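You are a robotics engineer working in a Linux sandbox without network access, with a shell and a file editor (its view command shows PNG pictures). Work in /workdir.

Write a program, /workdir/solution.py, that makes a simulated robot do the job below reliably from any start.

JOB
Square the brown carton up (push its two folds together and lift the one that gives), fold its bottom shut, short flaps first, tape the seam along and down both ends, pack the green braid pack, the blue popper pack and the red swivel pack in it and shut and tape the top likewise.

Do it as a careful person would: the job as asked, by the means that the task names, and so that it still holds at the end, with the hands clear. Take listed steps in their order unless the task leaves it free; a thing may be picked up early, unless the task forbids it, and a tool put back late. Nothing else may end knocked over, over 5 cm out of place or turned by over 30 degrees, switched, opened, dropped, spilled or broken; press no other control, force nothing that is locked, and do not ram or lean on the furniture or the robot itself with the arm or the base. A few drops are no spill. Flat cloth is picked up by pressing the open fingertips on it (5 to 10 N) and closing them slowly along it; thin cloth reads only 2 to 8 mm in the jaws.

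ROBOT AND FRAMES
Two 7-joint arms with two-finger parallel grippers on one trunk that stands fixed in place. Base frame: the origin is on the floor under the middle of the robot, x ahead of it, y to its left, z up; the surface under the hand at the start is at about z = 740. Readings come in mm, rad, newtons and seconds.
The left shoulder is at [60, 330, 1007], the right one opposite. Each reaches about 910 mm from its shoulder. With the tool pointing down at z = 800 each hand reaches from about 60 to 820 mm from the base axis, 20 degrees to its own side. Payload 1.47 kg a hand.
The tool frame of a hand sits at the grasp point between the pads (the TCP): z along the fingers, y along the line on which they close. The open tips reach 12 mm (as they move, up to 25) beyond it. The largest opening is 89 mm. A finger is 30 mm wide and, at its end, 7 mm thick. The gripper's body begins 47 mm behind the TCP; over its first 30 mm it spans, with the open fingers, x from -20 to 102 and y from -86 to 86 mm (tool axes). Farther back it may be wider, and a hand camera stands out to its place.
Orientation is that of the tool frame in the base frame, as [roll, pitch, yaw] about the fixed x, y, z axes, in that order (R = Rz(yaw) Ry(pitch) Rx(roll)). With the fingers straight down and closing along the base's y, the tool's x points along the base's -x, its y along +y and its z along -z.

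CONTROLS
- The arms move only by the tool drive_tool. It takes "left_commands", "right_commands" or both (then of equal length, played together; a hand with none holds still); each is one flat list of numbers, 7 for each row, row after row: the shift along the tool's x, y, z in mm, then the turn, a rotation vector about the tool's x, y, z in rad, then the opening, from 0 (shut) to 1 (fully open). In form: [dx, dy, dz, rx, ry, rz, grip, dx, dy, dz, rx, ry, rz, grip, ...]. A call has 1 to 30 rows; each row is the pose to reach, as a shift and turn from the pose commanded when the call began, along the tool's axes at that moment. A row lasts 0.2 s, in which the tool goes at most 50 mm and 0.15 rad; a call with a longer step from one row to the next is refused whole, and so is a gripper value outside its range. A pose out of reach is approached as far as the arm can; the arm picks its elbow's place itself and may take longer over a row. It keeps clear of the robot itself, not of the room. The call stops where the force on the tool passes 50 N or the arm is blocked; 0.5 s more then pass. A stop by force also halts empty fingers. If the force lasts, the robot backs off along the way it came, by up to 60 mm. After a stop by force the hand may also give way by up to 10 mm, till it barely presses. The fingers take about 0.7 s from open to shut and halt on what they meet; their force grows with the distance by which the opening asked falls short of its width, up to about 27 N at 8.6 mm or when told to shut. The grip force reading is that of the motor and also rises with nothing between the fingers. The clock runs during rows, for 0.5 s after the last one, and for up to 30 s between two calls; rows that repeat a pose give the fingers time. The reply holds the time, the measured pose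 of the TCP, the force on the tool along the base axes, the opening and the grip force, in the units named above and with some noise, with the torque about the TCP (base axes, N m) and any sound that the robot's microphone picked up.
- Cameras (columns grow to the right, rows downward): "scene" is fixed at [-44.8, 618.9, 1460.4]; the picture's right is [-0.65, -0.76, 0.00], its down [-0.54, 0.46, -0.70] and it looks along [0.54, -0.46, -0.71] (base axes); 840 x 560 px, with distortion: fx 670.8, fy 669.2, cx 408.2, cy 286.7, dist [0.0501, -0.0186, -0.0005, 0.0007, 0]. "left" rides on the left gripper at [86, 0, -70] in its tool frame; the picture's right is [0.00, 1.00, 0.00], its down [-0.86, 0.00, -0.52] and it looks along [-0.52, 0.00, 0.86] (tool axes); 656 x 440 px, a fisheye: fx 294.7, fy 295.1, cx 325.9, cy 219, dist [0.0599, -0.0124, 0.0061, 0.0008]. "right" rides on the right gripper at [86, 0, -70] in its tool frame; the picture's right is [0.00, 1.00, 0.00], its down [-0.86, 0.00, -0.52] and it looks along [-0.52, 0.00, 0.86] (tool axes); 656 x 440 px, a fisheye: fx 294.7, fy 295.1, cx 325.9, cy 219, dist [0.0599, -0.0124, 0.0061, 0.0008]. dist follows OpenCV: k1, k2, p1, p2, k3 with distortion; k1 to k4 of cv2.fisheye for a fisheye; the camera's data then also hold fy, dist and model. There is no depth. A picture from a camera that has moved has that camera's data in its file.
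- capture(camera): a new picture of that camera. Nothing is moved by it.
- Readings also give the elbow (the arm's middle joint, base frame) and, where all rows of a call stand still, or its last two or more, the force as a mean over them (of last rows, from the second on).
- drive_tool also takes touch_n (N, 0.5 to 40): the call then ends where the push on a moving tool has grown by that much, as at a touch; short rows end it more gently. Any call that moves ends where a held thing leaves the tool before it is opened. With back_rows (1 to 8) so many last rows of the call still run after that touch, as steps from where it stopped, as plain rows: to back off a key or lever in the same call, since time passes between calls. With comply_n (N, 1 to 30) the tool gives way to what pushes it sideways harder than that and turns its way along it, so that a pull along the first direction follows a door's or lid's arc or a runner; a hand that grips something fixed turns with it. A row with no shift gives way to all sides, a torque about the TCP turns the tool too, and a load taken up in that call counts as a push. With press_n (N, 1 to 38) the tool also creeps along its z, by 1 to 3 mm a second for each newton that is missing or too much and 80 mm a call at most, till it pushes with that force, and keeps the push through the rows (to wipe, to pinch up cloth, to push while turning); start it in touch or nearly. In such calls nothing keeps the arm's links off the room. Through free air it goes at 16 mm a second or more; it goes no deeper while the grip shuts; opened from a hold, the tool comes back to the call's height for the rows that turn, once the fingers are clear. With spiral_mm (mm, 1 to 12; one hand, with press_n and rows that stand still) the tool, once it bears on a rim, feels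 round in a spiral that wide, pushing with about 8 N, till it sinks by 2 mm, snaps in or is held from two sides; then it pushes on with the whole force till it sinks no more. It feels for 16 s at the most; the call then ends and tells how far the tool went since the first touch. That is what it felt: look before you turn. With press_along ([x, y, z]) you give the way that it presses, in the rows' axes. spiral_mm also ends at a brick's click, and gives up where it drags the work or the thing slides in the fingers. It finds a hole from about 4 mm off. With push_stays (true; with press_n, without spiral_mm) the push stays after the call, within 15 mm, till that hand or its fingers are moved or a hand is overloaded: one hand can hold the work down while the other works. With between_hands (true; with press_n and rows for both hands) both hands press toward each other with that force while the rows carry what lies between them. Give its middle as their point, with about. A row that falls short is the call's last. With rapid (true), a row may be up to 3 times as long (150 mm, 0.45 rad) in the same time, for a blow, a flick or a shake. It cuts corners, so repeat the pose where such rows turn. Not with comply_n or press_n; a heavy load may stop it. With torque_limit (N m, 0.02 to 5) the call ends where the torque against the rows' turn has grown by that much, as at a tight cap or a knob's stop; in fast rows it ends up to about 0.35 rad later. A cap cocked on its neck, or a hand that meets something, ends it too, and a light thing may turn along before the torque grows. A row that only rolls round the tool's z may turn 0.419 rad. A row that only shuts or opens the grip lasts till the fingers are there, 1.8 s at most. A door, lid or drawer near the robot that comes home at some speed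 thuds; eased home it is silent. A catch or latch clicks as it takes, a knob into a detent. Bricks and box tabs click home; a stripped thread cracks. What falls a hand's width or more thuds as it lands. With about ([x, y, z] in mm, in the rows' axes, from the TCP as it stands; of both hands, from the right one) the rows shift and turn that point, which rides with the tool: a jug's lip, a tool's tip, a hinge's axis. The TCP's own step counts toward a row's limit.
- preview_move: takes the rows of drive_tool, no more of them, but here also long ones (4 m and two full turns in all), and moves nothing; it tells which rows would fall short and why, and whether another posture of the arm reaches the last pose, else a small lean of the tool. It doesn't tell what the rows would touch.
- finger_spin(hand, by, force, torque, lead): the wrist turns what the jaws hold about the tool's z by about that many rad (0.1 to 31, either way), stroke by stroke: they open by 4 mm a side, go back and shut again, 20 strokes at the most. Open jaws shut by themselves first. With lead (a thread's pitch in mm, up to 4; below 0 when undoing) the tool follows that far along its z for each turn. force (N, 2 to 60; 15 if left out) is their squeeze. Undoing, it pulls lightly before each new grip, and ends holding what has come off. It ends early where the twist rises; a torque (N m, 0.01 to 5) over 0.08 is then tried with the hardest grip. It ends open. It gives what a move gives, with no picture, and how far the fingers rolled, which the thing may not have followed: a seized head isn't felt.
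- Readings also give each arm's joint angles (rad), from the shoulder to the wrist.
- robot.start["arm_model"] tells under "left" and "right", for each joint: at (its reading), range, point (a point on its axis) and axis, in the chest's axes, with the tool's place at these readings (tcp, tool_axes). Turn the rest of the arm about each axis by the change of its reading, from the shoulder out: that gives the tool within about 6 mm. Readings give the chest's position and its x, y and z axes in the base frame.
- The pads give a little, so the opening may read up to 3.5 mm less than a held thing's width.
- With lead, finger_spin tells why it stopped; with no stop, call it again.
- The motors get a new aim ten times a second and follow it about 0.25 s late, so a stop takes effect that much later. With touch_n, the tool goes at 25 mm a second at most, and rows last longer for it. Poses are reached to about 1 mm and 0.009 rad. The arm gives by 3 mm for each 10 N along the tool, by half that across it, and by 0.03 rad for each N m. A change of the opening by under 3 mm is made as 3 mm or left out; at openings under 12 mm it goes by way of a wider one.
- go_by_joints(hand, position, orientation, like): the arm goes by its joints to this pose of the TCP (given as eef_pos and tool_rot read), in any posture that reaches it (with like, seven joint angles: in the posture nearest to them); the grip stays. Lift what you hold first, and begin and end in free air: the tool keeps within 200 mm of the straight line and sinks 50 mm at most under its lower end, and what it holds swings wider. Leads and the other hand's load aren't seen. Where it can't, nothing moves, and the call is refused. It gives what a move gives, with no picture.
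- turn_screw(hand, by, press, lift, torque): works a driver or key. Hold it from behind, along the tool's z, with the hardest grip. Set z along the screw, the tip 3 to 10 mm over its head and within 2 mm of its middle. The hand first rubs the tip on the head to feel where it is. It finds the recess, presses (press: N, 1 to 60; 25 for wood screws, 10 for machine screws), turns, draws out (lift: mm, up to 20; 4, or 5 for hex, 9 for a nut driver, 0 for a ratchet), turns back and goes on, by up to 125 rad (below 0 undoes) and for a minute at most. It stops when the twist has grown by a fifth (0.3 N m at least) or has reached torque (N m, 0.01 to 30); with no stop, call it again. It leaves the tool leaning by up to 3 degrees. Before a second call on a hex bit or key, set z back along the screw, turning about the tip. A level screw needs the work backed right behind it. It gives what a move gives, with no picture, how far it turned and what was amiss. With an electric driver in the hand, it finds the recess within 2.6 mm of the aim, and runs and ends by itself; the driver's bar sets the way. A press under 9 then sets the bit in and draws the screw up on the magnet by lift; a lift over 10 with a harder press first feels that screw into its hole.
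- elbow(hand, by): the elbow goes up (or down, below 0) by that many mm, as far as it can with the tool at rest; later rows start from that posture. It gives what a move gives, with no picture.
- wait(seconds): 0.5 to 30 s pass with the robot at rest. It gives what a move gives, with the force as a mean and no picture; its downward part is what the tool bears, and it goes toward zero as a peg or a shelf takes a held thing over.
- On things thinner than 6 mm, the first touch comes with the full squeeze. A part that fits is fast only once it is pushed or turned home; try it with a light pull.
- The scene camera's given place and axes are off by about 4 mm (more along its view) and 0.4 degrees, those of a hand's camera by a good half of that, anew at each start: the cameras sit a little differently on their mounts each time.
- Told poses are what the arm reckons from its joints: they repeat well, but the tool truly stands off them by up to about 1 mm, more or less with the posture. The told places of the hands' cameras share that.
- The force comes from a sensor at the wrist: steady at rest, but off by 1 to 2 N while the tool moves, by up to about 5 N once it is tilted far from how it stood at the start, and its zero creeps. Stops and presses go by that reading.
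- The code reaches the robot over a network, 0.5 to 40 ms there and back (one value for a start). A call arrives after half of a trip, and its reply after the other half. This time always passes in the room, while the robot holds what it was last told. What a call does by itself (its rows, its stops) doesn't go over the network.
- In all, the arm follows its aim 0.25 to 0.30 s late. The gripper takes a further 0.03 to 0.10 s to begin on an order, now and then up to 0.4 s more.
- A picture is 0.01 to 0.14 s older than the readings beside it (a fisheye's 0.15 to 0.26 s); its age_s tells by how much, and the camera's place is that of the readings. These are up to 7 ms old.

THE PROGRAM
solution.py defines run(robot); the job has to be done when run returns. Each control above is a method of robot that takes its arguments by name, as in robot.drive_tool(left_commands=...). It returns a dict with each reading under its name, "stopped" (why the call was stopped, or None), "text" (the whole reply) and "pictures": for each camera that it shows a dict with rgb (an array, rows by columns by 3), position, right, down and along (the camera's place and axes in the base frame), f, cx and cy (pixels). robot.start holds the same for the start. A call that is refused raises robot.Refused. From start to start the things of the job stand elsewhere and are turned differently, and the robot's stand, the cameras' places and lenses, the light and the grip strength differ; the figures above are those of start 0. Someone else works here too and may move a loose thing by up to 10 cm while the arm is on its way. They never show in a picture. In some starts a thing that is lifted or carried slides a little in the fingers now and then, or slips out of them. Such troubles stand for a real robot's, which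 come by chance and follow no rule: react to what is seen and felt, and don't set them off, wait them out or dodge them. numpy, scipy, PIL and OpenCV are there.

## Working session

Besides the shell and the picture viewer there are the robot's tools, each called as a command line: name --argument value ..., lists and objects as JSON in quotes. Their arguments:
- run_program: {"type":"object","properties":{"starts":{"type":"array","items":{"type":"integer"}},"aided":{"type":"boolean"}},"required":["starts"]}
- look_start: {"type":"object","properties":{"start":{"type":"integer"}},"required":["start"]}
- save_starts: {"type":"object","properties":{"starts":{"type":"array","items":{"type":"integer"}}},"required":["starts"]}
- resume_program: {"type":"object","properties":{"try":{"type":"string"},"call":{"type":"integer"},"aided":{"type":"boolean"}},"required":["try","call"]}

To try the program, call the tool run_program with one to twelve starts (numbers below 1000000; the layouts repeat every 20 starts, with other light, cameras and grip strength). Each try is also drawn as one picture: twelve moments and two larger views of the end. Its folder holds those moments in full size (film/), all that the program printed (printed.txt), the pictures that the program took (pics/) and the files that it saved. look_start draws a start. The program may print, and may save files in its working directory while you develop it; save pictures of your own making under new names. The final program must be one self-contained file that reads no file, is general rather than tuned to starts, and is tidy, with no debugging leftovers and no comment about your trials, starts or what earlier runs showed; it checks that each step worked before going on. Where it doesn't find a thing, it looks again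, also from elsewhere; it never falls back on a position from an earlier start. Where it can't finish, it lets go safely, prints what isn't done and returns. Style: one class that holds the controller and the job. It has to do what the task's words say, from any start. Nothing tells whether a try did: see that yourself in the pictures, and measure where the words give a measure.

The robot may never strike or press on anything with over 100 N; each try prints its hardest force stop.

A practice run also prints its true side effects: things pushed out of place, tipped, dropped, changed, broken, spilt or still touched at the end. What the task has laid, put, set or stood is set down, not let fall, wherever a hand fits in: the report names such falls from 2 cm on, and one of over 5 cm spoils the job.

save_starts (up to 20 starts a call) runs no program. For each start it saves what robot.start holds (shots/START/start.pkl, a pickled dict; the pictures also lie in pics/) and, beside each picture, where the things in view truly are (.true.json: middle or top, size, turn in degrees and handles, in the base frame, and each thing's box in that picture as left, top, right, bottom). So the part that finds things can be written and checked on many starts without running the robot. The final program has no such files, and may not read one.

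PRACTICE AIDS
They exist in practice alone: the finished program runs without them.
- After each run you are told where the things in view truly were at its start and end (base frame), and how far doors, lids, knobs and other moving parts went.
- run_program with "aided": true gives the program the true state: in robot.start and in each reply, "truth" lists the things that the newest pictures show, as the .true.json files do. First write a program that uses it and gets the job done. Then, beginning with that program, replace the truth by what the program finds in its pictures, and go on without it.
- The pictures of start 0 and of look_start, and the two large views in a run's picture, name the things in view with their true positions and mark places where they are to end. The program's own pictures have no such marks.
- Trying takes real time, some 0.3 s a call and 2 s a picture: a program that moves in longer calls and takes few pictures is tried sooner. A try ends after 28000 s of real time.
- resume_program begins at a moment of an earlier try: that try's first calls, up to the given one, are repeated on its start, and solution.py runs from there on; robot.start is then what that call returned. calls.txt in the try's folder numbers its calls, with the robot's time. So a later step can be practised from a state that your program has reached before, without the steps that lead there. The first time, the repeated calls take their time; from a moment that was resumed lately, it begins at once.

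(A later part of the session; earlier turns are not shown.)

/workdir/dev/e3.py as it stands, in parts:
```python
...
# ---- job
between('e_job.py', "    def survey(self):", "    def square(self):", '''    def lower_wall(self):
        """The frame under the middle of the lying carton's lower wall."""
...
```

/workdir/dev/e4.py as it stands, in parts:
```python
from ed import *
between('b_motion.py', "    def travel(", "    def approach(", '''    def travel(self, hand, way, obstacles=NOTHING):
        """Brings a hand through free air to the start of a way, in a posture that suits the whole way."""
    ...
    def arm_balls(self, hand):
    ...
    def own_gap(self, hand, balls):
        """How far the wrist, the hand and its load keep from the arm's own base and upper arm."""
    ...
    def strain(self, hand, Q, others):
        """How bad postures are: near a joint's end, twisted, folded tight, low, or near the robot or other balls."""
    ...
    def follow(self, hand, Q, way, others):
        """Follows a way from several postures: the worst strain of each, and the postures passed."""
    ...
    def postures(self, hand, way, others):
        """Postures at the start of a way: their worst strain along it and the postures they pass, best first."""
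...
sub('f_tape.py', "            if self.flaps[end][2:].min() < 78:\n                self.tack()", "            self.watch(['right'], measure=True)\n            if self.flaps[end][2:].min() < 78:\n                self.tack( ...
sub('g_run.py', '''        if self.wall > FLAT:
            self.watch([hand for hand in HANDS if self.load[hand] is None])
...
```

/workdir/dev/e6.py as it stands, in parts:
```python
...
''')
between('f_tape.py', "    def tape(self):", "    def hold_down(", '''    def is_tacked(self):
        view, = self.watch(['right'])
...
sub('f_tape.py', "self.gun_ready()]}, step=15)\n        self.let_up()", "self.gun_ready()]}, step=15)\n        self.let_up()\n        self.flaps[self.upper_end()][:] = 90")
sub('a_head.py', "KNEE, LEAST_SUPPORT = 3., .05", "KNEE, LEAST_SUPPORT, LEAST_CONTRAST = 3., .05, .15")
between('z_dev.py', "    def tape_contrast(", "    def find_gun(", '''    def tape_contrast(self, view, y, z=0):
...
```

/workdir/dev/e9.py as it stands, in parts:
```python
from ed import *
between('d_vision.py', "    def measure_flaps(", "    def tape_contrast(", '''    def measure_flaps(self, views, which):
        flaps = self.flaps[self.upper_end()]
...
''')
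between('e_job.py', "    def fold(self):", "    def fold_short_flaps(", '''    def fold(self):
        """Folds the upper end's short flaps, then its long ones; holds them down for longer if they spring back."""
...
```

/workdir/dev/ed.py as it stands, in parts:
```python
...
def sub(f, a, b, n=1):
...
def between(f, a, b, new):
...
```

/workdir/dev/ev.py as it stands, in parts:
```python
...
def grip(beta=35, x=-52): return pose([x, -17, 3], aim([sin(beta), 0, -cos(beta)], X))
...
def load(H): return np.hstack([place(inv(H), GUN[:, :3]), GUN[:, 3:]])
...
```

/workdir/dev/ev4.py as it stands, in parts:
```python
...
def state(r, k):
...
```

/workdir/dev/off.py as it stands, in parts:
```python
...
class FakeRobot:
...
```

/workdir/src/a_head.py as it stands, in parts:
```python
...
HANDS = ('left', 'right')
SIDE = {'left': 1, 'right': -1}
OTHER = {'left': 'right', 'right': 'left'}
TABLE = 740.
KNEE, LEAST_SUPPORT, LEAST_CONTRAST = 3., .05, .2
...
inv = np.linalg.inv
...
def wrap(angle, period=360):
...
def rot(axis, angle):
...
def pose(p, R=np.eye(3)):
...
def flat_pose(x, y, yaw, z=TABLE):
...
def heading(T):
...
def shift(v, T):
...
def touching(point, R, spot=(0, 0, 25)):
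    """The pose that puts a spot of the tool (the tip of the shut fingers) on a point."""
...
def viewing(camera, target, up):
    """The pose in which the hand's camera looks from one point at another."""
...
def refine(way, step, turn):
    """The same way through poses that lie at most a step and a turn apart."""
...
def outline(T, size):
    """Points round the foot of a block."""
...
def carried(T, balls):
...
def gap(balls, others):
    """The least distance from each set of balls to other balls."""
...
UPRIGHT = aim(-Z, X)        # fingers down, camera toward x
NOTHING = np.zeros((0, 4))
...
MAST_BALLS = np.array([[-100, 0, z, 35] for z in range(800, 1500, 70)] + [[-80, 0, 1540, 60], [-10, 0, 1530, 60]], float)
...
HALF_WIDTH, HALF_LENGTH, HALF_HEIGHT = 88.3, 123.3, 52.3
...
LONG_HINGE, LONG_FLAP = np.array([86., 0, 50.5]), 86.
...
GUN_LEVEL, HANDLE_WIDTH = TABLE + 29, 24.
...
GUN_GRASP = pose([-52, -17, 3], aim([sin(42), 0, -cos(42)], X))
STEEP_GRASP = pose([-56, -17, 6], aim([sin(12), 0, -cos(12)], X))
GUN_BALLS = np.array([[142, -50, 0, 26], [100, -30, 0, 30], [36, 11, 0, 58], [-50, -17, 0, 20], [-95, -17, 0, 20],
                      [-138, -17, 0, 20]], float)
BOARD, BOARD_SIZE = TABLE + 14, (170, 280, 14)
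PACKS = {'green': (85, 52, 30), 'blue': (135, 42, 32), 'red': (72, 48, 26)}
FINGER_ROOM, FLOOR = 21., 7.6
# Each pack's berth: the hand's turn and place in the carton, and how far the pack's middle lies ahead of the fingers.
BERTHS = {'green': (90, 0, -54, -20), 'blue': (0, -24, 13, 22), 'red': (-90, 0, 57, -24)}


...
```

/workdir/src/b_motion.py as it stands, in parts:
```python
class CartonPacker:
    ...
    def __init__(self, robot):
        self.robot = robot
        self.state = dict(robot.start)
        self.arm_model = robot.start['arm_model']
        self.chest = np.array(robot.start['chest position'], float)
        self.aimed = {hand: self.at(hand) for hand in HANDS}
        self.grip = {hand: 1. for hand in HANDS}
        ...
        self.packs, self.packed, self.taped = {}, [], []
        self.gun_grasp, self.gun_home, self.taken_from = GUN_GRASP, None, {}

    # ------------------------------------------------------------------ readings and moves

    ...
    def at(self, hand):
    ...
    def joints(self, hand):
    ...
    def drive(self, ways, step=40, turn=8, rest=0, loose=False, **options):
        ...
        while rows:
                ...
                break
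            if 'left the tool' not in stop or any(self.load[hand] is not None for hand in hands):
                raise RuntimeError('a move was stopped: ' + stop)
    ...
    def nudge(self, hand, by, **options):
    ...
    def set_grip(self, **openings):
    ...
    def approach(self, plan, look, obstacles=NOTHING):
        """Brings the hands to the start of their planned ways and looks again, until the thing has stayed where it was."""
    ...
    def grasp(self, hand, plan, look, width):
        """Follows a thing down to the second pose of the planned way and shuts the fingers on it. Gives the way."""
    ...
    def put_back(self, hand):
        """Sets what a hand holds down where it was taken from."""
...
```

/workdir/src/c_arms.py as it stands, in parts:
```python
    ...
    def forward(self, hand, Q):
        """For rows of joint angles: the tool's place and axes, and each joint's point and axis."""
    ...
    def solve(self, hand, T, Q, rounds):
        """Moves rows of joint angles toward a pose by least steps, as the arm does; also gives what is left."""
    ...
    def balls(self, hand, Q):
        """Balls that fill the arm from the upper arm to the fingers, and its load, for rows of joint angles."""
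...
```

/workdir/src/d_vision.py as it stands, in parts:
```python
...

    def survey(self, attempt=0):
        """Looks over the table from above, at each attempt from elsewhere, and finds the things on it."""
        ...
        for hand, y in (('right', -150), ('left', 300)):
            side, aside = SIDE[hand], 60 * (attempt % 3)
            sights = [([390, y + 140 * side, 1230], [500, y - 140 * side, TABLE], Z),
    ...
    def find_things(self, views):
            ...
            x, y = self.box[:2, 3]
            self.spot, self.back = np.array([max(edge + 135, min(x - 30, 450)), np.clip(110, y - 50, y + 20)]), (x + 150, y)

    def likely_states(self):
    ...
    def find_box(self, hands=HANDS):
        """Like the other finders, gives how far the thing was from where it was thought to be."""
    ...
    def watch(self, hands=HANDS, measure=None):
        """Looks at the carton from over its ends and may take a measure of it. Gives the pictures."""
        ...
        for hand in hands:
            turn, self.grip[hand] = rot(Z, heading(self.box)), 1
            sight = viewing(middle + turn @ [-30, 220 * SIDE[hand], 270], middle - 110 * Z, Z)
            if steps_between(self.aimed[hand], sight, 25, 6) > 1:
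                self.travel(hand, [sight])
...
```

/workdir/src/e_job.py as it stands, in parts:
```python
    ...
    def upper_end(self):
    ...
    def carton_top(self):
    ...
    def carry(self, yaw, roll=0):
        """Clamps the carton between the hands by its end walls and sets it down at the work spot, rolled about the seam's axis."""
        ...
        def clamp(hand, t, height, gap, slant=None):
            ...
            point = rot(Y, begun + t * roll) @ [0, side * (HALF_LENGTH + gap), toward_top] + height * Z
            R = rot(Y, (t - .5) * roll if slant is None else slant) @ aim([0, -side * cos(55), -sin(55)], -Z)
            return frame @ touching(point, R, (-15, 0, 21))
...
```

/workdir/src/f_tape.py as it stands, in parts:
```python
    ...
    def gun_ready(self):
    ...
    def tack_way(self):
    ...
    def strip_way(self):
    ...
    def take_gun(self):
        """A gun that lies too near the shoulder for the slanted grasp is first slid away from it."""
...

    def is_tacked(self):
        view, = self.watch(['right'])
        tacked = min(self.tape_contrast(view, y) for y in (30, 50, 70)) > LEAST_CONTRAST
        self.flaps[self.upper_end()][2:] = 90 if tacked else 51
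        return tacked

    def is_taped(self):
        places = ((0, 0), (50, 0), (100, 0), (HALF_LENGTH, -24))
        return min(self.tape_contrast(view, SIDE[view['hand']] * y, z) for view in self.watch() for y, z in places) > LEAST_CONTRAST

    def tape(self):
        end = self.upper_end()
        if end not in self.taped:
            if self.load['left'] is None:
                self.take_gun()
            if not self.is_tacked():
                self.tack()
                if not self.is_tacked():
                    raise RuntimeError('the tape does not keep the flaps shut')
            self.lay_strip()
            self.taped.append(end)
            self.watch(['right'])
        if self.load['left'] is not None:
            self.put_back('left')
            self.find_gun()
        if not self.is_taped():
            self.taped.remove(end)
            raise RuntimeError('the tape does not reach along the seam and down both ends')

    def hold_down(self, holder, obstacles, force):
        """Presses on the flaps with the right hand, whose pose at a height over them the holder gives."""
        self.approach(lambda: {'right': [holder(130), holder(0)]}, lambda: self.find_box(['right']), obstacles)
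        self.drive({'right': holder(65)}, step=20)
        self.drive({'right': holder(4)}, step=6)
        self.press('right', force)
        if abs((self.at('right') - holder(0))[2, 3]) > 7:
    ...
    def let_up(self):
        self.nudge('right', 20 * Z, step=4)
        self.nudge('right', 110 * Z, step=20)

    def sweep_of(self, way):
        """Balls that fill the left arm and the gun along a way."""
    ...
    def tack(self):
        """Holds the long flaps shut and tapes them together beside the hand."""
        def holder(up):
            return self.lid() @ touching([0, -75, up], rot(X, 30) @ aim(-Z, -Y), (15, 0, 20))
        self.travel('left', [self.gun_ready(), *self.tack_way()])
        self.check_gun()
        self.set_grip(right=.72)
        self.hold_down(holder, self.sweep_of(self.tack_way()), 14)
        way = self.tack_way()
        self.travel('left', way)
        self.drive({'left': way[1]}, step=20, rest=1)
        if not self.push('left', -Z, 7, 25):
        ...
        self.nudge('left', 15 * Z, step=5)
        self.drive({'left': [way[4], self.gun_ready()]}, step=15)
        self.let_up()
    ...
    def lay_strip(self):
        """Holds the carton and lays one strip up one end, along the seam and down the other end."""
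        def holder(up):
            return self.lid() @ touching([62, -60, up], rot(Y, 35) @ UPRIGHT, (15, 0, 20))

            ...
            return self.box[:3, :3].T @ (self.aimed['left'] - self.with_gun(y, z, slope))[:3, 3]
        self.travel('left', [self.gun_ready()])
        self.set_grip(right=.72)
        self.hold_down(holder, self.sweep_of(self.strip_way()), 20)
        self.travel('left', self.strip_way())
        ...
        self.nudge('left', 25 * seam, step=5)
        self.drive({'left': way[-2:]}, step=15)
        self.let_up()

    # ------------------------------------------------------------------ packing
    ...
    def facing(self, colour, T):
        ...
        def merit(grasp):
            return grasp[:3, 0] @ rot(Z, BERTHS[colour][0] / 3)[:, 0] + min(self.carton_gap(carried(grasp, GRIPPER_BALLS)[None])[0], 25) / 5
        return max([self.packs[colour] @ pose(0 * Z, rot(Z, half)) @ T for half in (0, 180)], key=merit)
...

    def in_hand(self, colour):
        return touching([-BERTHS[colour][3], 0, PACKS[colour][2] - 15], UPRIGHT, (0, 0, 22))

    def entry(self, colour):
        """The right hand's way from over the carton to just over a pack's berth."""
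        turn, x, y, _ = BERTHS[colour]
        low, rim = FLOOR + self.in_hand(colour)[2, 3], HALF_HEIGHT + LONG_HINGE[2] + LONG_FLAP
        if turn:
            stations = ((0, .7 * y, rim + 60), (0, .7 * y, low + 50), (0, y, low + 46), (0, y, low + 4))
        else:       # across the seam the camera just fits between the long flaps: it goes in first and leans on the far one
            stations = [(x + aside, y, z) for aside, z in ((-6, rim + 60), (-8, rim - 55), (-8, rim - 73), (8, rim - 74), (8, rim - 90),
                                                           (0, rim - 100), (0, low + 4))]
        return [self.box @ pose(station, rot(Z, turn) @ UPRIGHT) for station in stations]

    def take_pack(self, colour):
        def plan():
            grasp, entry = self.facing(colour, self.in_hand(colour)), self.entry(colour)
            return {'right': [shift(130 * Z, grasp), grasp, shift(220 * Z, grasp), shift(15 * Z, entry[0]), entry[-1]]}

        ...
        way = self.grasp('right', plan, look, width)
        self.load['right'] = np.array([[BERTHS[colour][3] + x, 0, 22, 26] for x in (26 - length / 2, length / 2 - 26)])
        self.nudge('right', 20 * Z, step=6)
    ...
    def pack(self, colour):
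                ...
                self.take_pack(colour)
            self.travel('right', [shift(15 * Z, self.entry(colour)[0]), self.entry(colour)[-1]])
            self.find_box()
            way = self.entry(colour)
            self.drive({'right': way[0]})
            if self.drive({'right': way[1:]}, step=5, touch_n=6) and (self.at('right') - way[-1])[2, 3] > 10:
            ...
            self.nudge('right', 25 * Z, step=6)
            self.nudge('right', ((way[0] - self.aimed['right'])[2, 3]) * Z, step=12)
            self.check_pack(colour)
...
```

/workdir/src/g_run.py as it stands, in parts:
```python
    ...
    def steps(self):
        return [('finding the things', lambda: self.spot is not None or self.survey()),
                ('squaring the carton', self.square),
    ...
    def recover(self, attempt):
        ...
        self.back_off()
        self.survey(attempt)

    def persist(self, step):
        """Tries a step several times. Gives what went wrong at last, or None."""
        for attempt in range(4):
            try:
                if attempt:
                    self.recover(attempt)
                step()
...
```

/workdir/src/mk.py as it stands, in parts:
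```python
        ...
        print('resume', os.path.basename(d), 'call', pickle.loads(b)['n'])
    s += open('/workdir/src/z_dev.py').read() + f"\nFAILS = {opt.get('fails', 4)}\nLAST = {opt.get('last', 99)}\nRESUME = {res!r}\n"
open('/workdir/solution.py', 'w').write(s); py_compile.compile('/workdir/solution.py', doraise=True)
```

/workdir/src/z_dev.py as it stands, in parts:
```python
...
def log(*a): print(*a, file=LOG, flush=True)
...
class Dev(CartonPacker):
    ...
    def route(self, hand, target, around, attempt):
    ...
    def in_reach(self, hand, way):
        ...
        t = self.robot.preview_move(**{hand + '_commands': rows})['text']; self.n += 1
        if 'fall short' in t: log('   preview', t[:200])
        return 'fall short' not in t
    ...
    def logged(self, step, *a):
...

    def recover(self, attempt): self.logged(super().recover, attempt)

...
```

View /workdir/tmp/a.png

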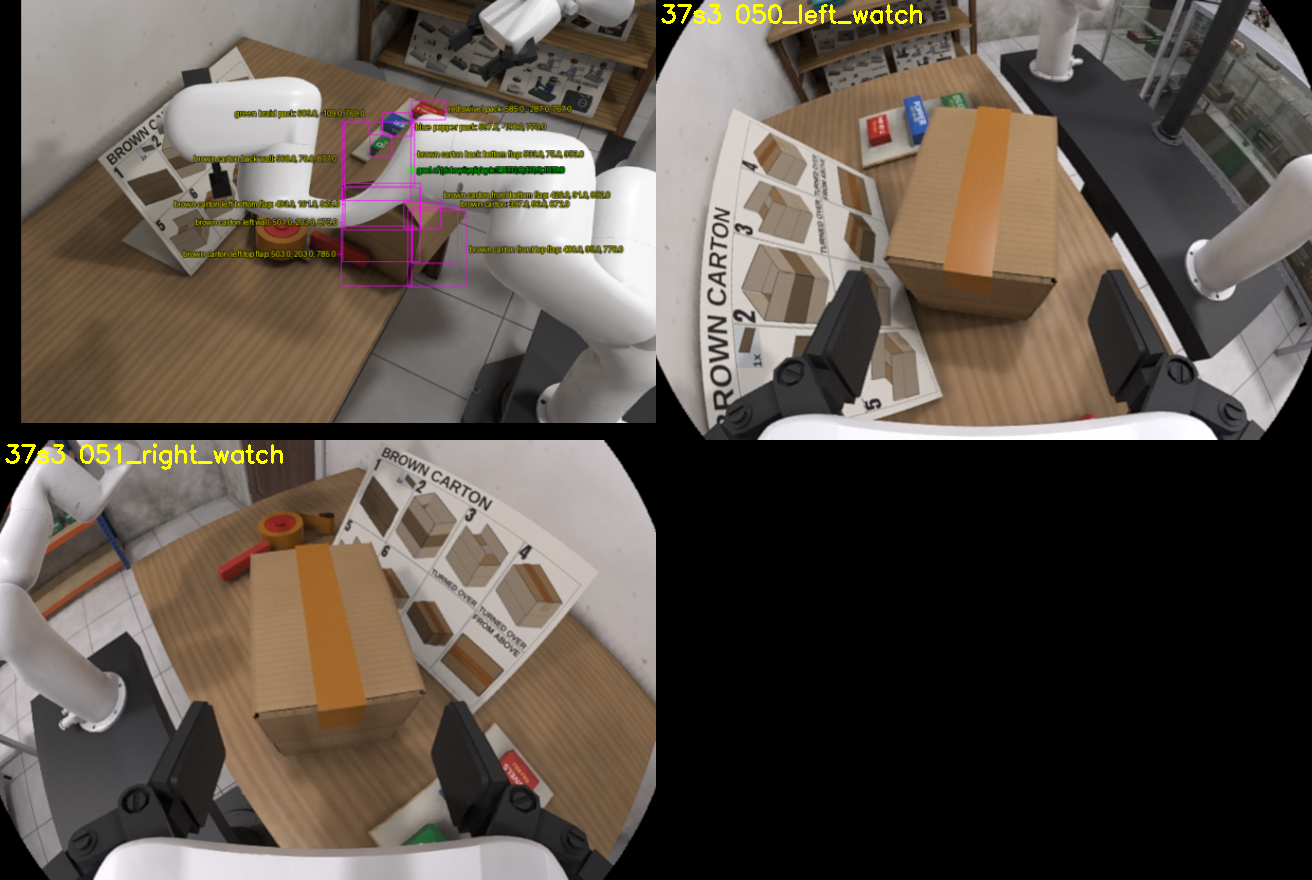

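```bash
cd /workdir/dev; cat > e10.py <<'EOF'
from ed import *
sub('b_motion.py', "any(self.load[hand] is not None for hand in hands):", "any(self.load[hand] is not None and hand + ' hand' in stop for hand in hands):")
sub('b_motion.py', "        self.gun_grasp, self.gun_home, self.taken_from = GUN_GRASP, None, {}\n", "        self.gun_grasp, self.gun_home, self.taken_from = GUN_GRASP, None, {}\n        self.attempt = 0                                      # at the present step; each looks from elsewhere\n")
sub('d_vision.py', "def survey(self, attempt=0):", "def survey(self):")
sub('d_vision.py', "60 * (attempt % 3)", "60 * (self.attempt % 3)")
sub('d_vision.py', '''            turn, self.grip[hand] = rot(Z, heading(self.box)), 1
            sight = viewing(middle + turn @ [-30, 220 * SIDE[hand], 270], middle - 110 * Z, Z)
''', '''            side, self.grip[hand] = SIDE[hand], 1
            turn = rot(Z, side * max(side * heading(self.box), -5))
            sight = viewing(middle + turn @ [-30 - 50 * (self.attempt % 2), 220 * side, 270], middle - 110 * Z, Z)
''')
sub('g_run.py', "def recover(self, attempt):", "def recover(self):")
sub('g_run.py', "self.survey(attempt)", "self.survey()")
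sub('g_run.py', '''        for attempt in range(4):
            try:
                if attempt:
                    self.recover(attempt)''', '''        for self.attempt in range(4):
            try:
                if self.attempt:
                    self.recover()''')
sub('z_dev.py', "def recover(self, attempt): self.logged(super().recover, attempt)", "def recover(self): self.logged(super().recover)")
sub('z_dev.py', "if 'fall short' in t: log('   preview', t[:200])", "if 'fall short' in t and 'joint 7' not in t: log('   preview', t[:120])")
sub('a_head.py', ".05, .2", ".05, .12")
between('f_tape.py', "    def is_tacked(self):", "    def hold_down(", '''    def is_tacked(self):
        view, = self.watch(['right'])
        tacked = np.median([self.tape_contrast(view, y) for y in (45, 60, 75)]) > LEAST_CONTRAST
        self.flaps[self.upper_end()][2:] = 90 if tacked else 51
        return tacked

    def is_taped(self):
        """Glare may hide the tape on the lid from one of the cameras."""
        views = self.watch()
        lid = [max(self.tape_contrast(view, y) for view in views) for y in range(-100, 101, 50)]
        ends = [self.tape_contrast(view, SIDE[view['hand']] * HALF_LENGTH, -24) for view in views]
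        return min(lid + ends) > LEAST_CONTRAST

    def tape(self):
        """The right hand holds the carton whenever the gun moves near it."""
        end = self.upper_end()
        if end not in self.taped:
            if self.load['left'] is None:
                self.take_gun()
            else:
                self.travel('left', [self.gun_ready()])
            if not self.is_tacked():
                self.tack()
                if not self.is_tacked():
                    raise RuntimeError('the tape does not keep the flaps shut')
            self.lay_strip()
        if self.load['left'] is not None:
            self.put_back('left')
            self.find_gun()
        self.let_up()
        if not self.is_taped():
            self.taped.remove(end)
            raise RuntimeError('the tape does not reach along the seam and down both ends')

''')
sub('f_tape.py', '''        self.nudge('right', 20 * Z, step=4)
        self.nudge('right', 110 * Z, step=20)
''', '''        if (self.at('right') - self.lid())[2, 3] < 60:
            self.nudge('right', 20 * Z, step=4)
            self.nudge('right', 110 * Z, step=20)
''')
sub('f_tape.py', '''        self.travel('left', [self.gun_ready(), *self.tack_way()])
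        self.check_gun()
        self.set_grip(right=.72)
        self.hold_down(holder, self.sweep_of(self.tack_way()), 14)
''', '''        self.hold_down(holder, self.sweep_of(self.tack_way()), 14)
        self.travel('left', [self.gun_ready(), *self.tack_way()])
        self.check_gun()
''')
sub('f_tape.py', '''        self.travel('left', [self.gun_ready()])
        self.set_grip(right=.72)
        self.hold_down(holder, self.sweep_of(self.strip_way()), 20)''', '''        self.hold_down(holder, self.sweep_of(self.strip_way()), 20)''')
sub('f_tape.py', "        self.approach(lambda: {'right': [holder(130)", "        self.set_grip(right=.72)\n        self.approach(lambda: {'right': [holder(130)")
sub('f_tape.py', '''        self.drive({'left': way[-2:]}, step=15)
        self.let_up()
''', '''        self.taped.append(self.upper_end())
        self.drive({'left': way[-2:]}, step=15, loose=True)
''')
sub('f_tape.py', "self.gun_ready()]}, step=15)", "self.gun_ready()]}, step=15, loose=True)")
EOF
python3 e10.py; cd ../src; ./mk.py dev fails=2; cd ../dev; cat > kin.py <<'EOF'
"""kinematic dry run of the whole job on the saved layouts"""
from off import *
import json, traceback
D = lambda q: np.degrees(q).round().astype(int).tolist()
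def truth(s):
    t = {}
    for f in glob.glob(f'/workdir/shots/{s}/pics/*.true.json'):
        j = json.load(open(f)); j = j if isinstance(j, list) else j.get('things', j); t.update({x['name']: x for x in j})
    return t
class Kin(CartonPacker):
    def __init__(self, s):
        r = FakeRobot(); r.start = pickle.load(open(f'/workdir/shots/{s}/start.pkl', 'rb')); super().__init__(r); self.t = truth(s); self.notes = []; self.swings = 0
    def note(self, s):
        st = [f.name for f in traceback.extract_stack() if f.filename == '<string>' and f.name not in ('drive', 'nudge', 'move', '<lambda>', 'persist', 'approach', 'push')]
        s = f'{self.k}:' + '/'.join(st[-2:]) + ' ' + s
        if not any(n.split(' ')[:3] == s.split(' ')[:3] for n in self.notes): self.notes.append(s)
    def setq(self, hand, q):
        (p,), (R,) = self.forward(hand, q[None])[:2]
        self.state.update({hand + '_joint angles': q, hand + '_eef_pos': p, hand + '_tool_rot': Rotation.from_matrix(R).as_euler('xyz')})
    def call(self, control, **a): return {'stopped': None, 'text': ''}
    def run_way(self, hand, way):
        Q = self.joints(hand)[None]; qs = []; worst = 0
        for T in refine([self.aimed[hand], *way], 30, 7):
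            Q, e = self.solve(hand, T, Q, 4); qs.append(Q[0]); worst = max(worst, e[0])
        return np.array(qs), worst
    def drive(self, ways, step=40, turn=8, rest=0, loose=False, **o):
        for hand in ways:
            way = np.reshape(ways[hand], (-1, 4, 4)); qs, e = self.run_way(hand, way)
            if e > .01 and not loose: self.note(f'{hand} OOR {e:.2f} {D(qs[-1])}')
            b = self.balls(hand, qs)
            if len(ways) == 1 and gap(b, self.arm_balls(OTHER[hand])).min() < -5: self.note(f'{hand} other {gap(b, self.arm_balls(OTHER[hand])).min():.0f}')
            if self.own_gap(hand, b).min() < 0: self.note(f'{hand} own {self.own_gap(hand, b).min():.0f}')
            if gap(b, MAST_BALLS).min() < 10: self.note(f'{hand} mast {gap(b, MAST_BALLS).min():.0f}')
            if qs[:, 3].max() > 2.93: self.note(f'{hand} j4 {D(qs[:, 3].max())}')
            x, y, z, r = np.moveaxis(b, 2, 0); lf = np.maximum.reduce([self.back[0] + .45 * (z - TABLE) - x, np.abs(y - self.back[1]) - 200, z - 1010]) - r
            if self.spot is not None and lf.min() < 0: self.note(f'{hand} leaflet {lf.min():.0f}')
            self.setq(hand, qs[-1]); self.aimed[hand] = way[-1] if e < .01 else self.at(hand)
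            self.state[hand + '_opening'] = max(89 * self.grip[hand], 22.5 if self.grip[hand] == 0 else 0) + (4.5 if .3 < self.grip[hand] < .53 else 0)
        return False
    def in_reach(self, hand, way): return self.run_way(hand, way)[1] < .01
    def swing(self, hand, route): self.setq(hand, route[-1]); self.aimed[hand] = self.at(hand); self.swings += 1; return True
    def travel(self, hand, way, obstacles=NOTHING):
        super().travel(hand, way, obstacles)
        c = self.follow(hand, self.joints(hand)[None], way, np.vstack([self.arm_balls(OTHER[hand]), obstacles]))[0][0]
        if c > 2.5: self.note(f'{hand} cost {c:.1f}')
    def pushing(self, *a): return 8
    def push(self, hand, direction, force, reach, zero=None, give=.6): self.nudge(hand, min(reach / 2, 12) * direction); return True
    def look(self, hand, target): return {'hand': hand}
    def calibrate(self, views): pass
    def seek_box(self, hands): return [{'hand': h} for h in hands]
    def fit(self, views, shape, start, spread): return flat_pose(self.box[0, 3] - 190, 0, 0) if spread[0] == 120 else start
    def measure_wall(self, v): pass
    def measure_flaps(self, v, w): pass
    def tape_contrast(self, view, y, z=0): return float(self.flaps[self.upper_end()][2] == 90)
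    def check_gun(self): pass
    def check_pack(self, c): pass
    def find_gun(self): return 0
    def find_pack(self, c): return 0
    def make_room(self): pass
    def seek(self, views, name, guesses, reach, turn):
        t = self.t; c = t['brown carton']; yaw = wrap(c['yaw'] + 90, 180); box = flat_pose(*c['centre'][:2], yaw) @ pose(-85 * Y)
        if name == 'carton': return 0, box
        if name == 'tape gun':
            g = t.get('red tape gun'); return 0, flat_pose(*g['centre'][:2], g['yaw'], GUN_LEVEL) if g else flat_pose(box[0, 3], box[1, 3] + 340, 0, GUN_LEVEL)
        if name == 'board': b = t['order board']; return 0, flat_pose(*b['centre'][:2], b['yaw'])
        p = [v for k, v in t.items() if k.startswith(name.split()[0]) and k.endswith('pack')][0]; return 0, flat_pose(*p['centre'][:2], p['yaw'], BOARD)
if __name__ == '__main__':
  for s in map(int, sys.argv[1:]):
    p = Kin(s)
    try:
        for p.k, (name, step) in enumerate(p.steps()): step()
    except (RuntimeError, KeyError) as e: p.notes.append(f'{p.k} FAIL {e!r} ' + '/'.join(f.name for f in traceback.extract_tb(e.__traceback__)[1:]))
    print(s, p.spot is not None and p.spot.round(), 'sw', p.swings, *p.notes, sep=' | ', flush=True)
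EOF
export OMP_NUM_THREADS=1; time (timeout 550 python3 kin.py 0 1 2 3 4 5 6 7 8 9 > /tmp/o1 2>&1 & timeout 550 python3 kin.py 10 11 12 13 14 15 16 17 18 19 > /tmp/o2 2>&1; wait); cat /tmp/o1 /tmp/o2 | cut -c1-600
```

```text
0 | [434. 218.] | sw | 23 | 2:turn_to/carry right cost 3.4 | 2:turn_to/carry right mast -47 | 6:turn_to/carry right mast -11 | 9 FAIL RuntimeError('the right arm finds no way') <lambda>/pack/take_pack/grasp/approach/travel/travel
1 | [450. 110.] | sw | 31 | 6:turn_to/carry right mast -8 | 12:tape/lay_strip left mast 8
2 | False | sw | 0 | 0 FAIL KeyError('brown carton') <lambda>/survey/find_things/seek
3 | [416. 110.] | sw | 28 | 6:turn_to/carry left cost 3.2 | 6:turn_to/carry left j4 172
4 | False | sw | 2 | 0 FAIL KeyError('brown carton') <lambda>/survey/find_things/seek
5 | [450.  93.] | sw | 30 | 5:tape/lay_strip left cost 3.0 | 6:turn_to/carry right mast -1 | 12:tape/lay_strip left mast 6
6 | [420. 110.] | sw | 27 | 5:tape/lay_strip left cost 2.9 | 6:turn_to/carry left cost 2.9 | 6:turn_to/carry left j4 171
7 | False | sw | 1 | 0 FAIL KeyError('brown carton') <lambda>/survey/find_things/seek
8 | [435. 150.] | sw | 28 | 2:turn_to/carry right mast -5
9 | [450. 110.] | sw | 31 | 6:turn_to/carry right mast -8 | 12:tape/lay_strip left mast 8
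10 | [415.  81.] | sw | 34 | 1:square/raise_walls left leaflet -1 | 2:turn_to/carry right OOR 0.05 [28, 51, -23, 78, -123, -95, -85] | 6:turn_to/carry left cost 3.2 | 6:turn_to/carry left j4 172 | 11:turn_to/carry right j4 175 | 12:tape/lay_strip left mast 3
11 | [521. 197.] | sw | 8 | 5:take_gun/grasp left cost 3.7 | 5 FAIL RuntimeError('the right arm finds no way') tape/lay_strip/hold_down/approach/travel/travel
12 | [381. 110.] | sw | 33 | 6:turn_to/carry left cost 3.7 | 6:turn_to/carry left j4 168 | 10:fold/fold_short_flaps right OOR 0.02 [-76, 25, 123, 124, -16, 63, 145]
13 | [450. 110.] | sw | 25 | 6:turn_to/carry right mast -8 | 12:tape/lay_strip left mast 8
14 | [560. 150.] | sw | 6 | 5 FAIL RuntimeError('the right arm finds no way') tape/lay_strip/hold_down/approach/travel/travel
15 | [450.  80.] | sw | 34 | 1:square/raise_walls left OOR 0.04 [-106, 10, 126, 118, -9, 69, 24] | 5:tape/lay_strip left cost 2.8 | 6:turn_to/carry right mast 3
16 | False | sw | 3 | 0 FAIL KeyError('brown carton') <lambda>/survey/find_things/seek
17 | [442. 110.] | sw | 31 | 6:turn_to/carry right mast 4
18 | False | sw | 1 | 0 FAIL KeyError('brown carton') <lambda>/survey/find_things/seek
19 | [450. 147.] | sw | 26
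real	2m40.447s
user	5m15.991s
sys	0m1.218s
```

```bash
cd /workdir/dev; python3 - <<'EOF'
s = open('kin.py').read()
s = s.replace("t = self.t; c = t['brown carton']; yaw = wrap(c['yaw'] + 90, 180); box = flat_pose(*c['centre'][:2], yaw) @ pose(-85 * Y)",
"t = self.t; c = t.get('brown carton') or t['brown carton inside']; yaw = wrap(c['yaw'] + 90, 180); box = flat_pose(*c.get('centre', c.get('top'))[:2], yaw) @ pose([44 * ('top' in c), -85, 0])")
s = s.replace("        super().travel(hand, way, obstacles)\n", """        try: super().travel(hand, way, obstacles)
        except RuntimeError:
            others = np.vstack([self.arm_balls(OTHER[hand]), obstacles]); c, q = self.postures(hand, way, others); q = q[0]; b = self.balls(hand, q)
            self.note(f'{hand} NOWAY {c[0]:.1f} {D(q[0])} {D(q[-1])} minj4 {D(q[:, 3].min())} strain {self.strain(hand, q, others).max():.1f} gap {gap(b, others).min():.0f} at {way[0][:3, 3].round()}'); self.setq(hand, q[0]); self.aimed[hand] = self.at(hand)
""")
open('kin.py', 'w').write(s)
EOF
export OMP_NUM_THREADS=1; (timeout 550 python3 kin.py 0 2 4 7 > /tmp/o1 2>&1 & timeout 550 python3 kin.py 11 14 16 18 > /tmp/o2 2>&1; wait); cat /tmp/o1 /tmp/o2 | cut -c1-900; python3 -c "
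from kin import *
for s in (2,4,7,16,18): print(s, [k for k in truth(s) if 'carton' in k][:4])"
```

```text
0 | [434. 218.] | sw | 33 | 2:turn_to/carry right cost 3.4 | 2:turn_to/carry right mast -47 | 6:turn_to/carry right mast -11 | 9:take_pack/grasp right NOWAY 9.4 [3, 4, 12, 121, -1, 55, 30] [52, 66, 15, 46, -14, 70, 153] minj4 21 strain 1.5 gap 91 at [ 517. -206.  917.] | 9:take_pack/grasp right cost 9.4 | 9:pack right NOWAY 15.4 [59, 69, 16, 2, -17, 107, 148] [59, 90, 16, 0, -16, 90, 149] minj4 0 strain 5.7 gap 91 at [ 434.  258. 1004.] | 9:pack right cost 8.4 | 9:pack right OOR 0.03 [55, 61, 14, 20, -13, 99, 150] | 12:take_gun/grasp left cost 2.9
2 | [450. 110.] | sw | 28
4 | [453.  89.] | sw | 28 | 5:tape/lay_strip left cost 2.8 | 6:turn_to/carry right mast -3 | 12:tape/lay_strip left mast 8
7 | [400. 110.] | sw | 29 | 6:turn_to/carry left cost 4.1 | 6:turn_to/carry left j4 175
11 | [521. 197.] | sw | 24 | 5:take_gun/grasp left cost 3.7 | 5:lay_strip/hold_down right NOWAY 29.5 [29, 67, 31, 3, 6, 121, 80] [29, 74, 34, 8, 0, 112, 73] minj4 3 strain 6.3 gap -30 at [ 544.  115. 1083.] | 5:lay_strip/hold_down right cost 26.4 | 5:lay_strip/hold_down right OOR 0.08 [20, 57, 34, 34, 4, 104, 76] | 5:tape/let_up right OOR 0.01 [26, 68, 35, 18, 1, 109, 74] | 8:take_pack/grasp right NOWAY 51.6 [74, 38, -66, 96, 37, 71, 8] [42, 95, -46, -3, 46, 97, 55] minj4 -3 strain 6.6 gap 125 at [ 580. -107.  923.] | 8:take_pack/grasp right cost 51.6 | 8:pack right NOWAY 64.9 [52, 69, 14, 4, -14, 107, 52] [54, 98, 14, -3, -15, 99, 50] minj4 -3 strain 7.4 gap 113 at [ 491.  210. 1004.] | 8:pack right cost 6.6 | 8:pack right OOR 0.02 [47, 55, 14, 32, -11, 94, 55] | 9:take_pack/grasp right NOWAY 24.1 [-13, 24, 31, 98, -14, 62, 30] [52, 88, 7, 4, -7, 87, 142] minj4 4 strain 4.7 gap 104 at [
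14 | [560. 150.] | sw | 6 | 5:lay_strip/hold_down right NOWAY 31.6 [8, 48, 42, 45, 2, 102, 75] [20, 70, 38, 18, -4, 110, 70] minj4 18 strain 4.2 gap -41 at [ 583.   67. 1083.] | 5:lay_strip/hold_down right cost 29.1 | 5:lay_strip/hold_down right OOR 0.11 [20, 66, 40, 17, -4, 115, 74] | 5 FAIL RuntimeError('the flaps do not shut') tape/lay_strip/hold_down
16 | False | sw | 3 | 0 FAIL KeyError('order board') <lambda>/survey/find_things/seek
18 | [384. 150.] | sw | 28 | 6:turn_to/carry left cost 4.0 | 6:turn_to/carry left j4 174
2 ['brown carton inside', 'brown carton left wall', 'brown carton left bottom flap', 'brown carton front bottom flap']
4 ['brown carton inside', 'brown carton left wall', 'brown carton left bottom flap', 'brown carton front bottom flap']
7 ['brown carton inside', 'brown carton left wall', 'brown carton left bottom flap', 'brown carton left top flap']
16 ['brown carton inside', 'brown carton left bottom flap', 'brown carton front bottom flap', 'brown carton left wall']
18 ['brown carton inside', 'brown carton left wall', 'brown carton left bottom flap', 'brown carton front bottom flap']
```

```bash
cd /workdir/dev; cat > t12.py <<'EOF'
from kin import *
for s in range(20):
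    p = Kin(s)
    try: p.find_things([None] * 4)
    except KeyError: print(s, 'nob'); continue
    lf = p.t.get('carton leaflet')
    print(s, 'flat', p.box[:2, 3].round(), '%.0f' % heading(p.box), 'board edge %.0f' % outline(p.board, BOARD_SIZE)[:, 1].max(), 'x %.0f' % p.board[0, 3], 'gun y %.0f' % (p.gun[1, 3] if 'red tape gun' in p.t else 0), 'leaflet', lf and (np.round(lf['centre'][:2] - p.box[:2, 3]).tolist(), lf['yaw'] + 90), lf and s < 2 and lf.get('size'))
p = Kin(12); p.k = 0; p.find_things([None] * 4); p.wall = 90
dr = p.drive
def drive(ways, *a, **k):
    dr(ways, *a, **k)
    if len(ways) == 2: out.append('%d/%d' % tuple(D([p.joints(h)[3] for h in HANDS])))
p.drive = drive
for spot in ((381, 110), (405, 110), (405, 80)):
  p.spot = np.array(spot)
  for roll, yaw in ((90, 0), (180, -30), (270, 0)):
    out = []; p.roll = roll; p.box = flat_pose(*spot, yaw); p.carry(0, 90); print(spot, roll, *out)
EOF
python3 t12.py
```

```text
0 flat [464. 268.] -15 board edge 43 x 516 gun y 0 leaflet ([293.0, -88.0], 1.0) [420.0, 193.0, 265.0]
1 flat [487.  97.] -6 board edge -129 x 580 gun y 0 leaflet ([305.0, 15.0], 8.0) [420.0, 193.0, 265.0]
2 flat [483. 158.] 1 board edge -62 x 476 gun y 0 leaflet ([260.0, 23.0], 6.0) False
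3 flat [446.  93.] -1 board edge -126 x 473 gun y 426 leaflet ([242.0, 17.0], 2.0) False
4 flat [508.  69.] 6 board edge -134 x 486 gun y 0 leaflet ([252.0, 61.0], 1.0) False
5 flat [491.  73.] -1 board edge -186 x 588 gun y 0 leaflet None None
6 flat [450. 160.] 4 board edge -66 x 464 gun y 0 leaflet ([280.0, 7.0], -3.0) False
7 flat [430. 153.] -1 board edge -67 x 545 gun y 526 leaflet ([332.0, 65.0], -3.0) False
8 flat [465. 200.] 0 board edge -30 x 466 gun y 0 leaflet ([290.0, 0.0], 0.0) False
9 flat [481. 101.] -12 board edge -145 x 574 gun y 0 leaflet None None
10 flat [445.  61.] -26 board edge -207 x 432 gun y 463 leaflet None None
11 flat [576. 247.] 4 board edge 39 x 602 gun y 576 leaflet None None
12 flat [411. 130.] -4 board edge -101 x 425 gun y 0 leaflet ([294.0, 20.0], 0.0) False
13 flat [486. 111.] 6 board edge -147 x 468 gun y 0 leaflet ([268.0, -28.0], -1.0) False
14 flat [615. 200.] 0 board edge -48 x 597 gun y 550 leaflet None None
15 flat [486.  60.] 0 board edge -166 x 522 gun y 0 leaflet None None
16 nob
17 flat [472. 109.] 8 board edge -144 x 456 gun y 0 leaflet None None
18 flat [414. 200.] 0 board edge -30 x 447 gun y 0 leaflet None None
19 flat [501. 197.] 13 board edge -36 x 549 gun y 0 leaflet None None
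(381, 110) 90 127/121 163/162 165/158 160/158 93/118 93/119 93/119 93/120 93/121 118/144
(381, 110) 180 131/139 144/152 147/148 147/145 118/85 120/85 120/84 120/85 119/87 156/137
(381, 110) 270 144/151 167/163 168/159 163/158 93/116 92/119 92/119 92/119 91/121 127/154
(405, 110) 90 142/152 168/158 168/154 172/153 113/113 114/114 114/114 114/114 113/115 140/141
(405, 110) 180 128/136 139/161 143/156 143/157 112/114 114/116 114/116 114/116 113/117 153/151
(405, 110) 270 141/147 172/161 173/157 175/157 112/112 117/115 117/115 116/115 115/116 146/149
(405, 80) 90 135/146 169/160 169/157 172/156 115/114 116/115 116/115 116/115 115/116 140/143
(405, 80) 180 128/137 141/157 144/153 143/150 114/82 117/82 117/81 117/82 116/84 153/133
(405, 80) 270 142/150 172/163 172/160 175/159 113/113 117/115 117/115 116/116 116/116 150/151
```

```bash
cd /workdir/dev; cat > e11.py <<'EOF'
from ed import *
sub('d_vision.py', "            self.spot, self.back = np.array([max(edge + 135, min(x - 30, 450)), np.clip(110, y - 50, y + 20)]), (x + 150, y)\n",
"""            beside_board = outline(self.board, BOARD_SIZE)[:, 1].max() + 168
            self.spot, self.back = np.array([max(edge + 122, min(x - 20, 450)), min(max(100, beside_board), y + 20)]), (x + 150, y)
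""")
sub('e_job.py', "            R = rot(Y, (t - .5) * roll if slant is None else slant) @", "            if slant is None:       # the left wrist keeps away from its shoulder\n                slant = roll * (t - .5 + (hand == 'left') * (500 - frame[0, 3]) / 700)\n            R = rot(Y, slant) @")
sub('a_head.py', """# Each pack's berth: the hand's turn and place in the carton, and how far the pack's middle lies ahead of the fingers.
BERTHS = {'green': (90, 0, -54, -20), 'blue': (0, -24, 13, 22), 'red': (-90, 0, 57, -24)}
""", """# A pack's berth: the hand's turn, lean and place in the carton, and how far the pack's middle lies ahead of the fingers.
Berth = namedtuple('Berth', 'turn lean x y ahead')
BERTHS = {'green': Berth(90, 0, 0, -54, -20), 'blue': Berth(0, 0, -24, 13, 22), 'red': Berth(-90, 15, 0, 53, -22)}
""")
sub('f_tape.py', "BERTHS[colour][0] / 3", "BERTHS[colour].turn / 3")
between('f_tape.py', "    def in_hand(", "    def take_pack(", '''    def in_hand(self, colour):
        return touching([-BERTHS[colour].ahead, 0, PACKS[colour][2] - 15], rot(Y, BERTHS[colour].lean) @ UPRIGHT, (0, 0, 22))

    def entry(self, colour):
        """The right hand's way from over the carton, where it leans toward its shoulder, to just over a pack's berth."""
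        (turn, lean, x, y, _), grasp = BERTHS[colour], self.in_hand(colour)
        low, rim = FLOOR + grasp[2, 3], HALF_HEIGHT + LONG_HINGE[2] + LONG_FLAP
        if turn:
            stations = ((0, .7 * y, rim + 60), (0, .7 * y, rim), (0, .7 * y, low + 50), (0, y, low + 46), (0, y, low + 4))
        else:       # across the seam the camera just fits between the long flaps: it goes in first and leans on the far one
            stations = [(x + aside, y, z) for aside, z in ((-6, rim + 60), (-7, rim), (-8, rim - 55), (-8, rim - 73), (8, rim - 74),
                                                           (8, rim - 90), (0, rim - 100), (0, low + 4))]
        return [self.box @ pose(station, rot(X, 10 * (k == 0)) @ rot(Z, turn) @ grasp[:3, :3]) for k, station in enumerate(stations)]

''')
sub('f_tape.py', "np.array([[BERTHS[colour][3] + x, 0, 22, 26] for x in (26 - length / 2, length / 2 - 26)])", "carried(inv(self.in_hand(colour)), np.array([[x, 0, 15, 26] for x in (26 - length / 2, length / 2 - 26)]))")
sub('f_tape.py', "shift(15 * Z, entry[0]), entry[-1]]}", "shift(15 * Z, entry[0]), entry[1], entry[-1]]}")
sub('f_tape.py', "            self.travel('right', [shift(15 * Z, self.entry(colour)[0]), self.entry(colour)[-1]])", "            way = self.entry(colour)\n            self.travel('right', [shift(15 * Z, way[0]), way[1], way[-1]])")
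sub('f_tape.py', "            self.nudge('right', ((way[0] - self.aimed['right'])[2, 3]) * Z, step=12)", "            self.drive({'right': [shift((way[1] - self.aimed['right'])[2, 3] * Z, self.aimed['right']), way[0]]}, step=12, loose=True)")
EOF
python3 e11.py; cd ../src; ./mk.py dev fails=2; cd ../dev; cat > t13.py <<'EOF'
from kin import *
p = Kin(14); p.k = 0; p.find_things([None] * 4); p.wall = 90; p.load['left'] = carried(inv(GUN_GRASP), GUN_BALLS); p.grip = {'left': 0, 'right': .72}
for f in p.flaps.values(): f[:] = 90
cases = []
for spot in ((391, 100), (450, 80), (547, 120), (444, 211), (508, 207)):
  for roll in (180, 0):
    p.roll = roll; p.box = flat_pose(*spot, -30); c, q = p.postures('left', p.strip_way(), NOTHING); cases.append((p.box, roll, p.balls('left', q[0]).reshape(-1, 4)))
for phi, th, up in ((0, 35, 130), (0, 35, 50), (0, 25, 50), (0, 18, 50), (-20, 25, 50), (-35, 25, 50), (-35, 32, 50), (-50, 30, 50)):
    out = []
    for p.box, p.roll, obst in cases:
        holder = lambda up: p.lid() @ touching([62, -60, up], rot(Z, phi) @ rot(Y, th) @ UPRIGHT, (15, 0, 20))
        c, q = p.postures('right', [holder(up), holder(0)], obst); b = p.balls('right', q[0, -1:])
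        out.append('%.1f(%d,%d)' % (c[0], gap(b[:, :10], obst)[0], gap(b[:, 10:], obst)[0]))
    print(phi, th, up, *out)
EOF
python3 t13.py
```

```text
0 35 130 0.8(67,4) 0.8(62,4) 0.8(64,4) 0.8(65,4) 22.9(24,4) 13.3(-4,4) 6.7(72,4) 0.8(66,4) 22.5(38,2) 12.2(66,4)
0 35 50 0.4(72,4) 0.4(68,4) 0.4(72,4) 0.4(68,4) 15.8(10,4) 0.9(62,4) 0.5(63,4) 0.5(66,4) 12.5(47,2) 1.4(64,4)
0 25 50 2.1(37,-17) 2.1(37,-17) 2.1(37,-17) 2.1(37,-17) 2.5(33,-17) 2.3(37,-17) 2.1(37,-17) 2.1(37,-17) 5.5(33,-17) 2.3(37,-17)
0 18 50 3.4(13,-32) 3.4(13,-32) 3.4(13,-32) 3.4(13,-32) 3.5(13,-32) 3.5(13,-32) 3.4(13,-32) 3.4(13,-32) 3.7(13,-32) 3.5(13,-32)
-20 25 50 2.2(32,-17) 2.2(32,-17) 2.2(32,-17) 2.3(32,-17) 2.4(32,-17) 2.5(32,-17) 2.2(32,-17) 2.2(32,-17) 2.3(32,-17) 2.4(32,-17)
-35 25 50 2.7(22,-17) 2.7(22,-17) 2.7(22,-17) 2.7(22,-17) 2.7(18,-17) 2.8(20,-17) 2.7(19,-17) 2.7(21,-17) 2.7(20,-17) 2.7(19,-17)
-35 32 50 1.8(41,-5) 1.8(41,-5) 1.8(38,-5) 1.8(36,-5) 1.9(36,-5) 2.0(35,-5) 1.8(37,-5) 1.8(35,-5) 1.8(32,-5) 1.9(34,-5)
-50 30 50 2.9(16,-18) 2.9(17,-18) 2.9(12,-18) 2.9(12,-18) 3.0(11,-18) 3.1(11,-18) 2.9(21,-18) 3.0(21,-18) 2.9(12,-18) 3.0(12,-18)
```

```bash
cd /workdir/dev; cat > e12.py <<'EOF'
from ed import *
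between('f_tape.py', "        self.set_grip(right=.72)\n        self.approach(lambda", "        self.drive({'right': holder(4)}", '''        flaps = self.carton_top() - self.lid()[2, 3]
        self.set_grip(right=.65)
        self.approach(lambda: {'right': [holder(flaps + 65), holder(0)]}, lambda: self.find_box(['right']), obstacles)
        self.drive({'right': holder(flaps + 12)}, step=20)
''')
sub('f_tape.py', "touching([62, -60, up], rot(Y, 35) @ UPRIGHT, (15, 0, 20))", "touching([72, -70, up], rot(Z, -22) @ rot(Y, 29) @ UPRIGHT, (15, 0, 20))")
sub('f_tape.py', "self.nudge('right', 110 * Z, step=20)", "self.nudge('right', [-40, -40, 110], step=20, loose=True)")
sub('a_head.py', "[36, 11, 0, 58]", "[36, 35, 0, 38], [36, -13, 0, 38], [60, 11, 0, 38], [12, 11, 0, 38]")
EOF
python3 e12.py; cd ../src; ./mk.py dev fails=2; cd ../dev; sed -i "s/b = t\['order board'\]/b = t.get('order board') or dict(centre=box[:3, 3] - 320 * Y, yaw=90)/; s/if k.startswith(name.split()\[0\]) and k.endswith('pack')\]\[0\]/if k.startswith(name.split()[0]) and k.endswith('pack')]; p = p[0] if p else dict(centre=box[:3, 3] - 320 * Y + 90 * X * (list(PACKS).index(name.split()[0]) - 1), yaw=90)/" kin.py; export OMP_NUM_THREADS=1; time (timeout 570 python3 kin.py 0 1 2 3 4 5 6 7 8 9 > /tmp/o1 2>&1 & timeout 570 python3 kin.py 10 11 12 13 14 15 16 17 18 19 > /tmp/o2 2>&1; wait); cat /tmp/o1 /tmp/o2 | cut -c1-500
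```

```text
0 | [444. 211.] | sw | 25 | 2:turn_to/carry right cost 3.4 | 2:turn_to/carry right mast -47 | 6:turn_to/carry right mast -16 | 12:take_gun/grasp left cost 2.8
1 | [450 100] | sw | 31 | 5:tape/lay_strip left cost 3.0 | 6:turn_to/carry right mast -4 | 12:tape/lay_strip left mast 5
2 | [450. 106.] | sw | 28 | 6:turn_to/carry right mast -7
3 | [426. 100.] | sw | 29
4 | [450.  89.] | sw | 28 | 5:tape/lay_strip left cost 2.8 | 6:turn_to/carry right mast 0 | 12:tape/lay_strip left mast 6
5 | [450.  93.] | sw | 31 | 5:tape/lay_strip left cost 3.0 | 6:turn_to/carry right mast -1 | 12:tape/lay_strip left mast 6
6 | [430. 102.] | sw | 29 | 5:tape/lay_strip left mast -3
7 | [410. 101.] | sw | 28 | 6:turn_to/carry left j4 168
8 | [445. 138.] | sw | 26 | 2:turn_to/carry right mast -5
9 | [450 100] | sw | 31 | 5:tape/lay_strip left cost 3.0 | 6:turn_to/carry right mast -4 | 12:tape/lay_strip left mast 5
10 | [425.  81.] | sw | 32 | 1:square/raise_walls left leaflet -1 | 2:turn_to/carry right cost 2.8 | 2:turn_to/carry right OOR 0.07 [27, 54, -24, 74, -122, -95, -83] | 6:turn_to/carry right cost 2.8 | 6:turn_to/carry right OOR 0.02 [22, 52, -14, 73, -127, -95, -80] | 12:tape/lay_strip left mast 9
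11 | [508. 207.] | sw | 27 | 5:take_gun/grasp left cost 3.6 | 6:turn_to/carry right mast 3 | 12:take_gun/grasp left cost 3.6
12 | [391. 100.] | sw | 33 | 6:turn_to/carry left cost 2.8 | 6:turn_to/carry left j4 171
13 | [450 100] | sw | 26 | 5:tape/lay_strip left cost 3.0 | 6:turn_to/carry right mast -4 | 12:tape/lay_strip left mast 5
14 | [547. 120.] | sw | 22 | 6:turn_to/carry right mast -9
15 | [450.  80.] | sw | 35 | 1:square/raise_walls left OOR 0.04 [-106, 10, 126, 118, -9, 69, 24] | 5:tape/lay_strip left cost 2.8 | 6:turn_to/carry right mast 3 | 11:turn_to/carry right j4 170
16 | [461. 100.] | sw | 33 | 6:turn_to/carry right mast 4
17 | [450 100] | sw | 33 | 5:tape/lay_strip left cost 3.0 | 6:turn_to/carry right mast -4 | 12:tape/lay_strip left mast 5
18 | [394. 138.] | sw | 30 | 6:turn_to/carry left j4 169
19 | [450. 132.] | sw | 28
real	3m47.884s
user	7m29.604s
sys	0m1.209s
```

```bash
cd /workdir/src; sed -i "s|(500 - frame\[0, 3\]) / 700|(510 - frame[0, 3]) / 650|" e_job.py; ./mk.py dev fails=3
```

```text
(no output)
```

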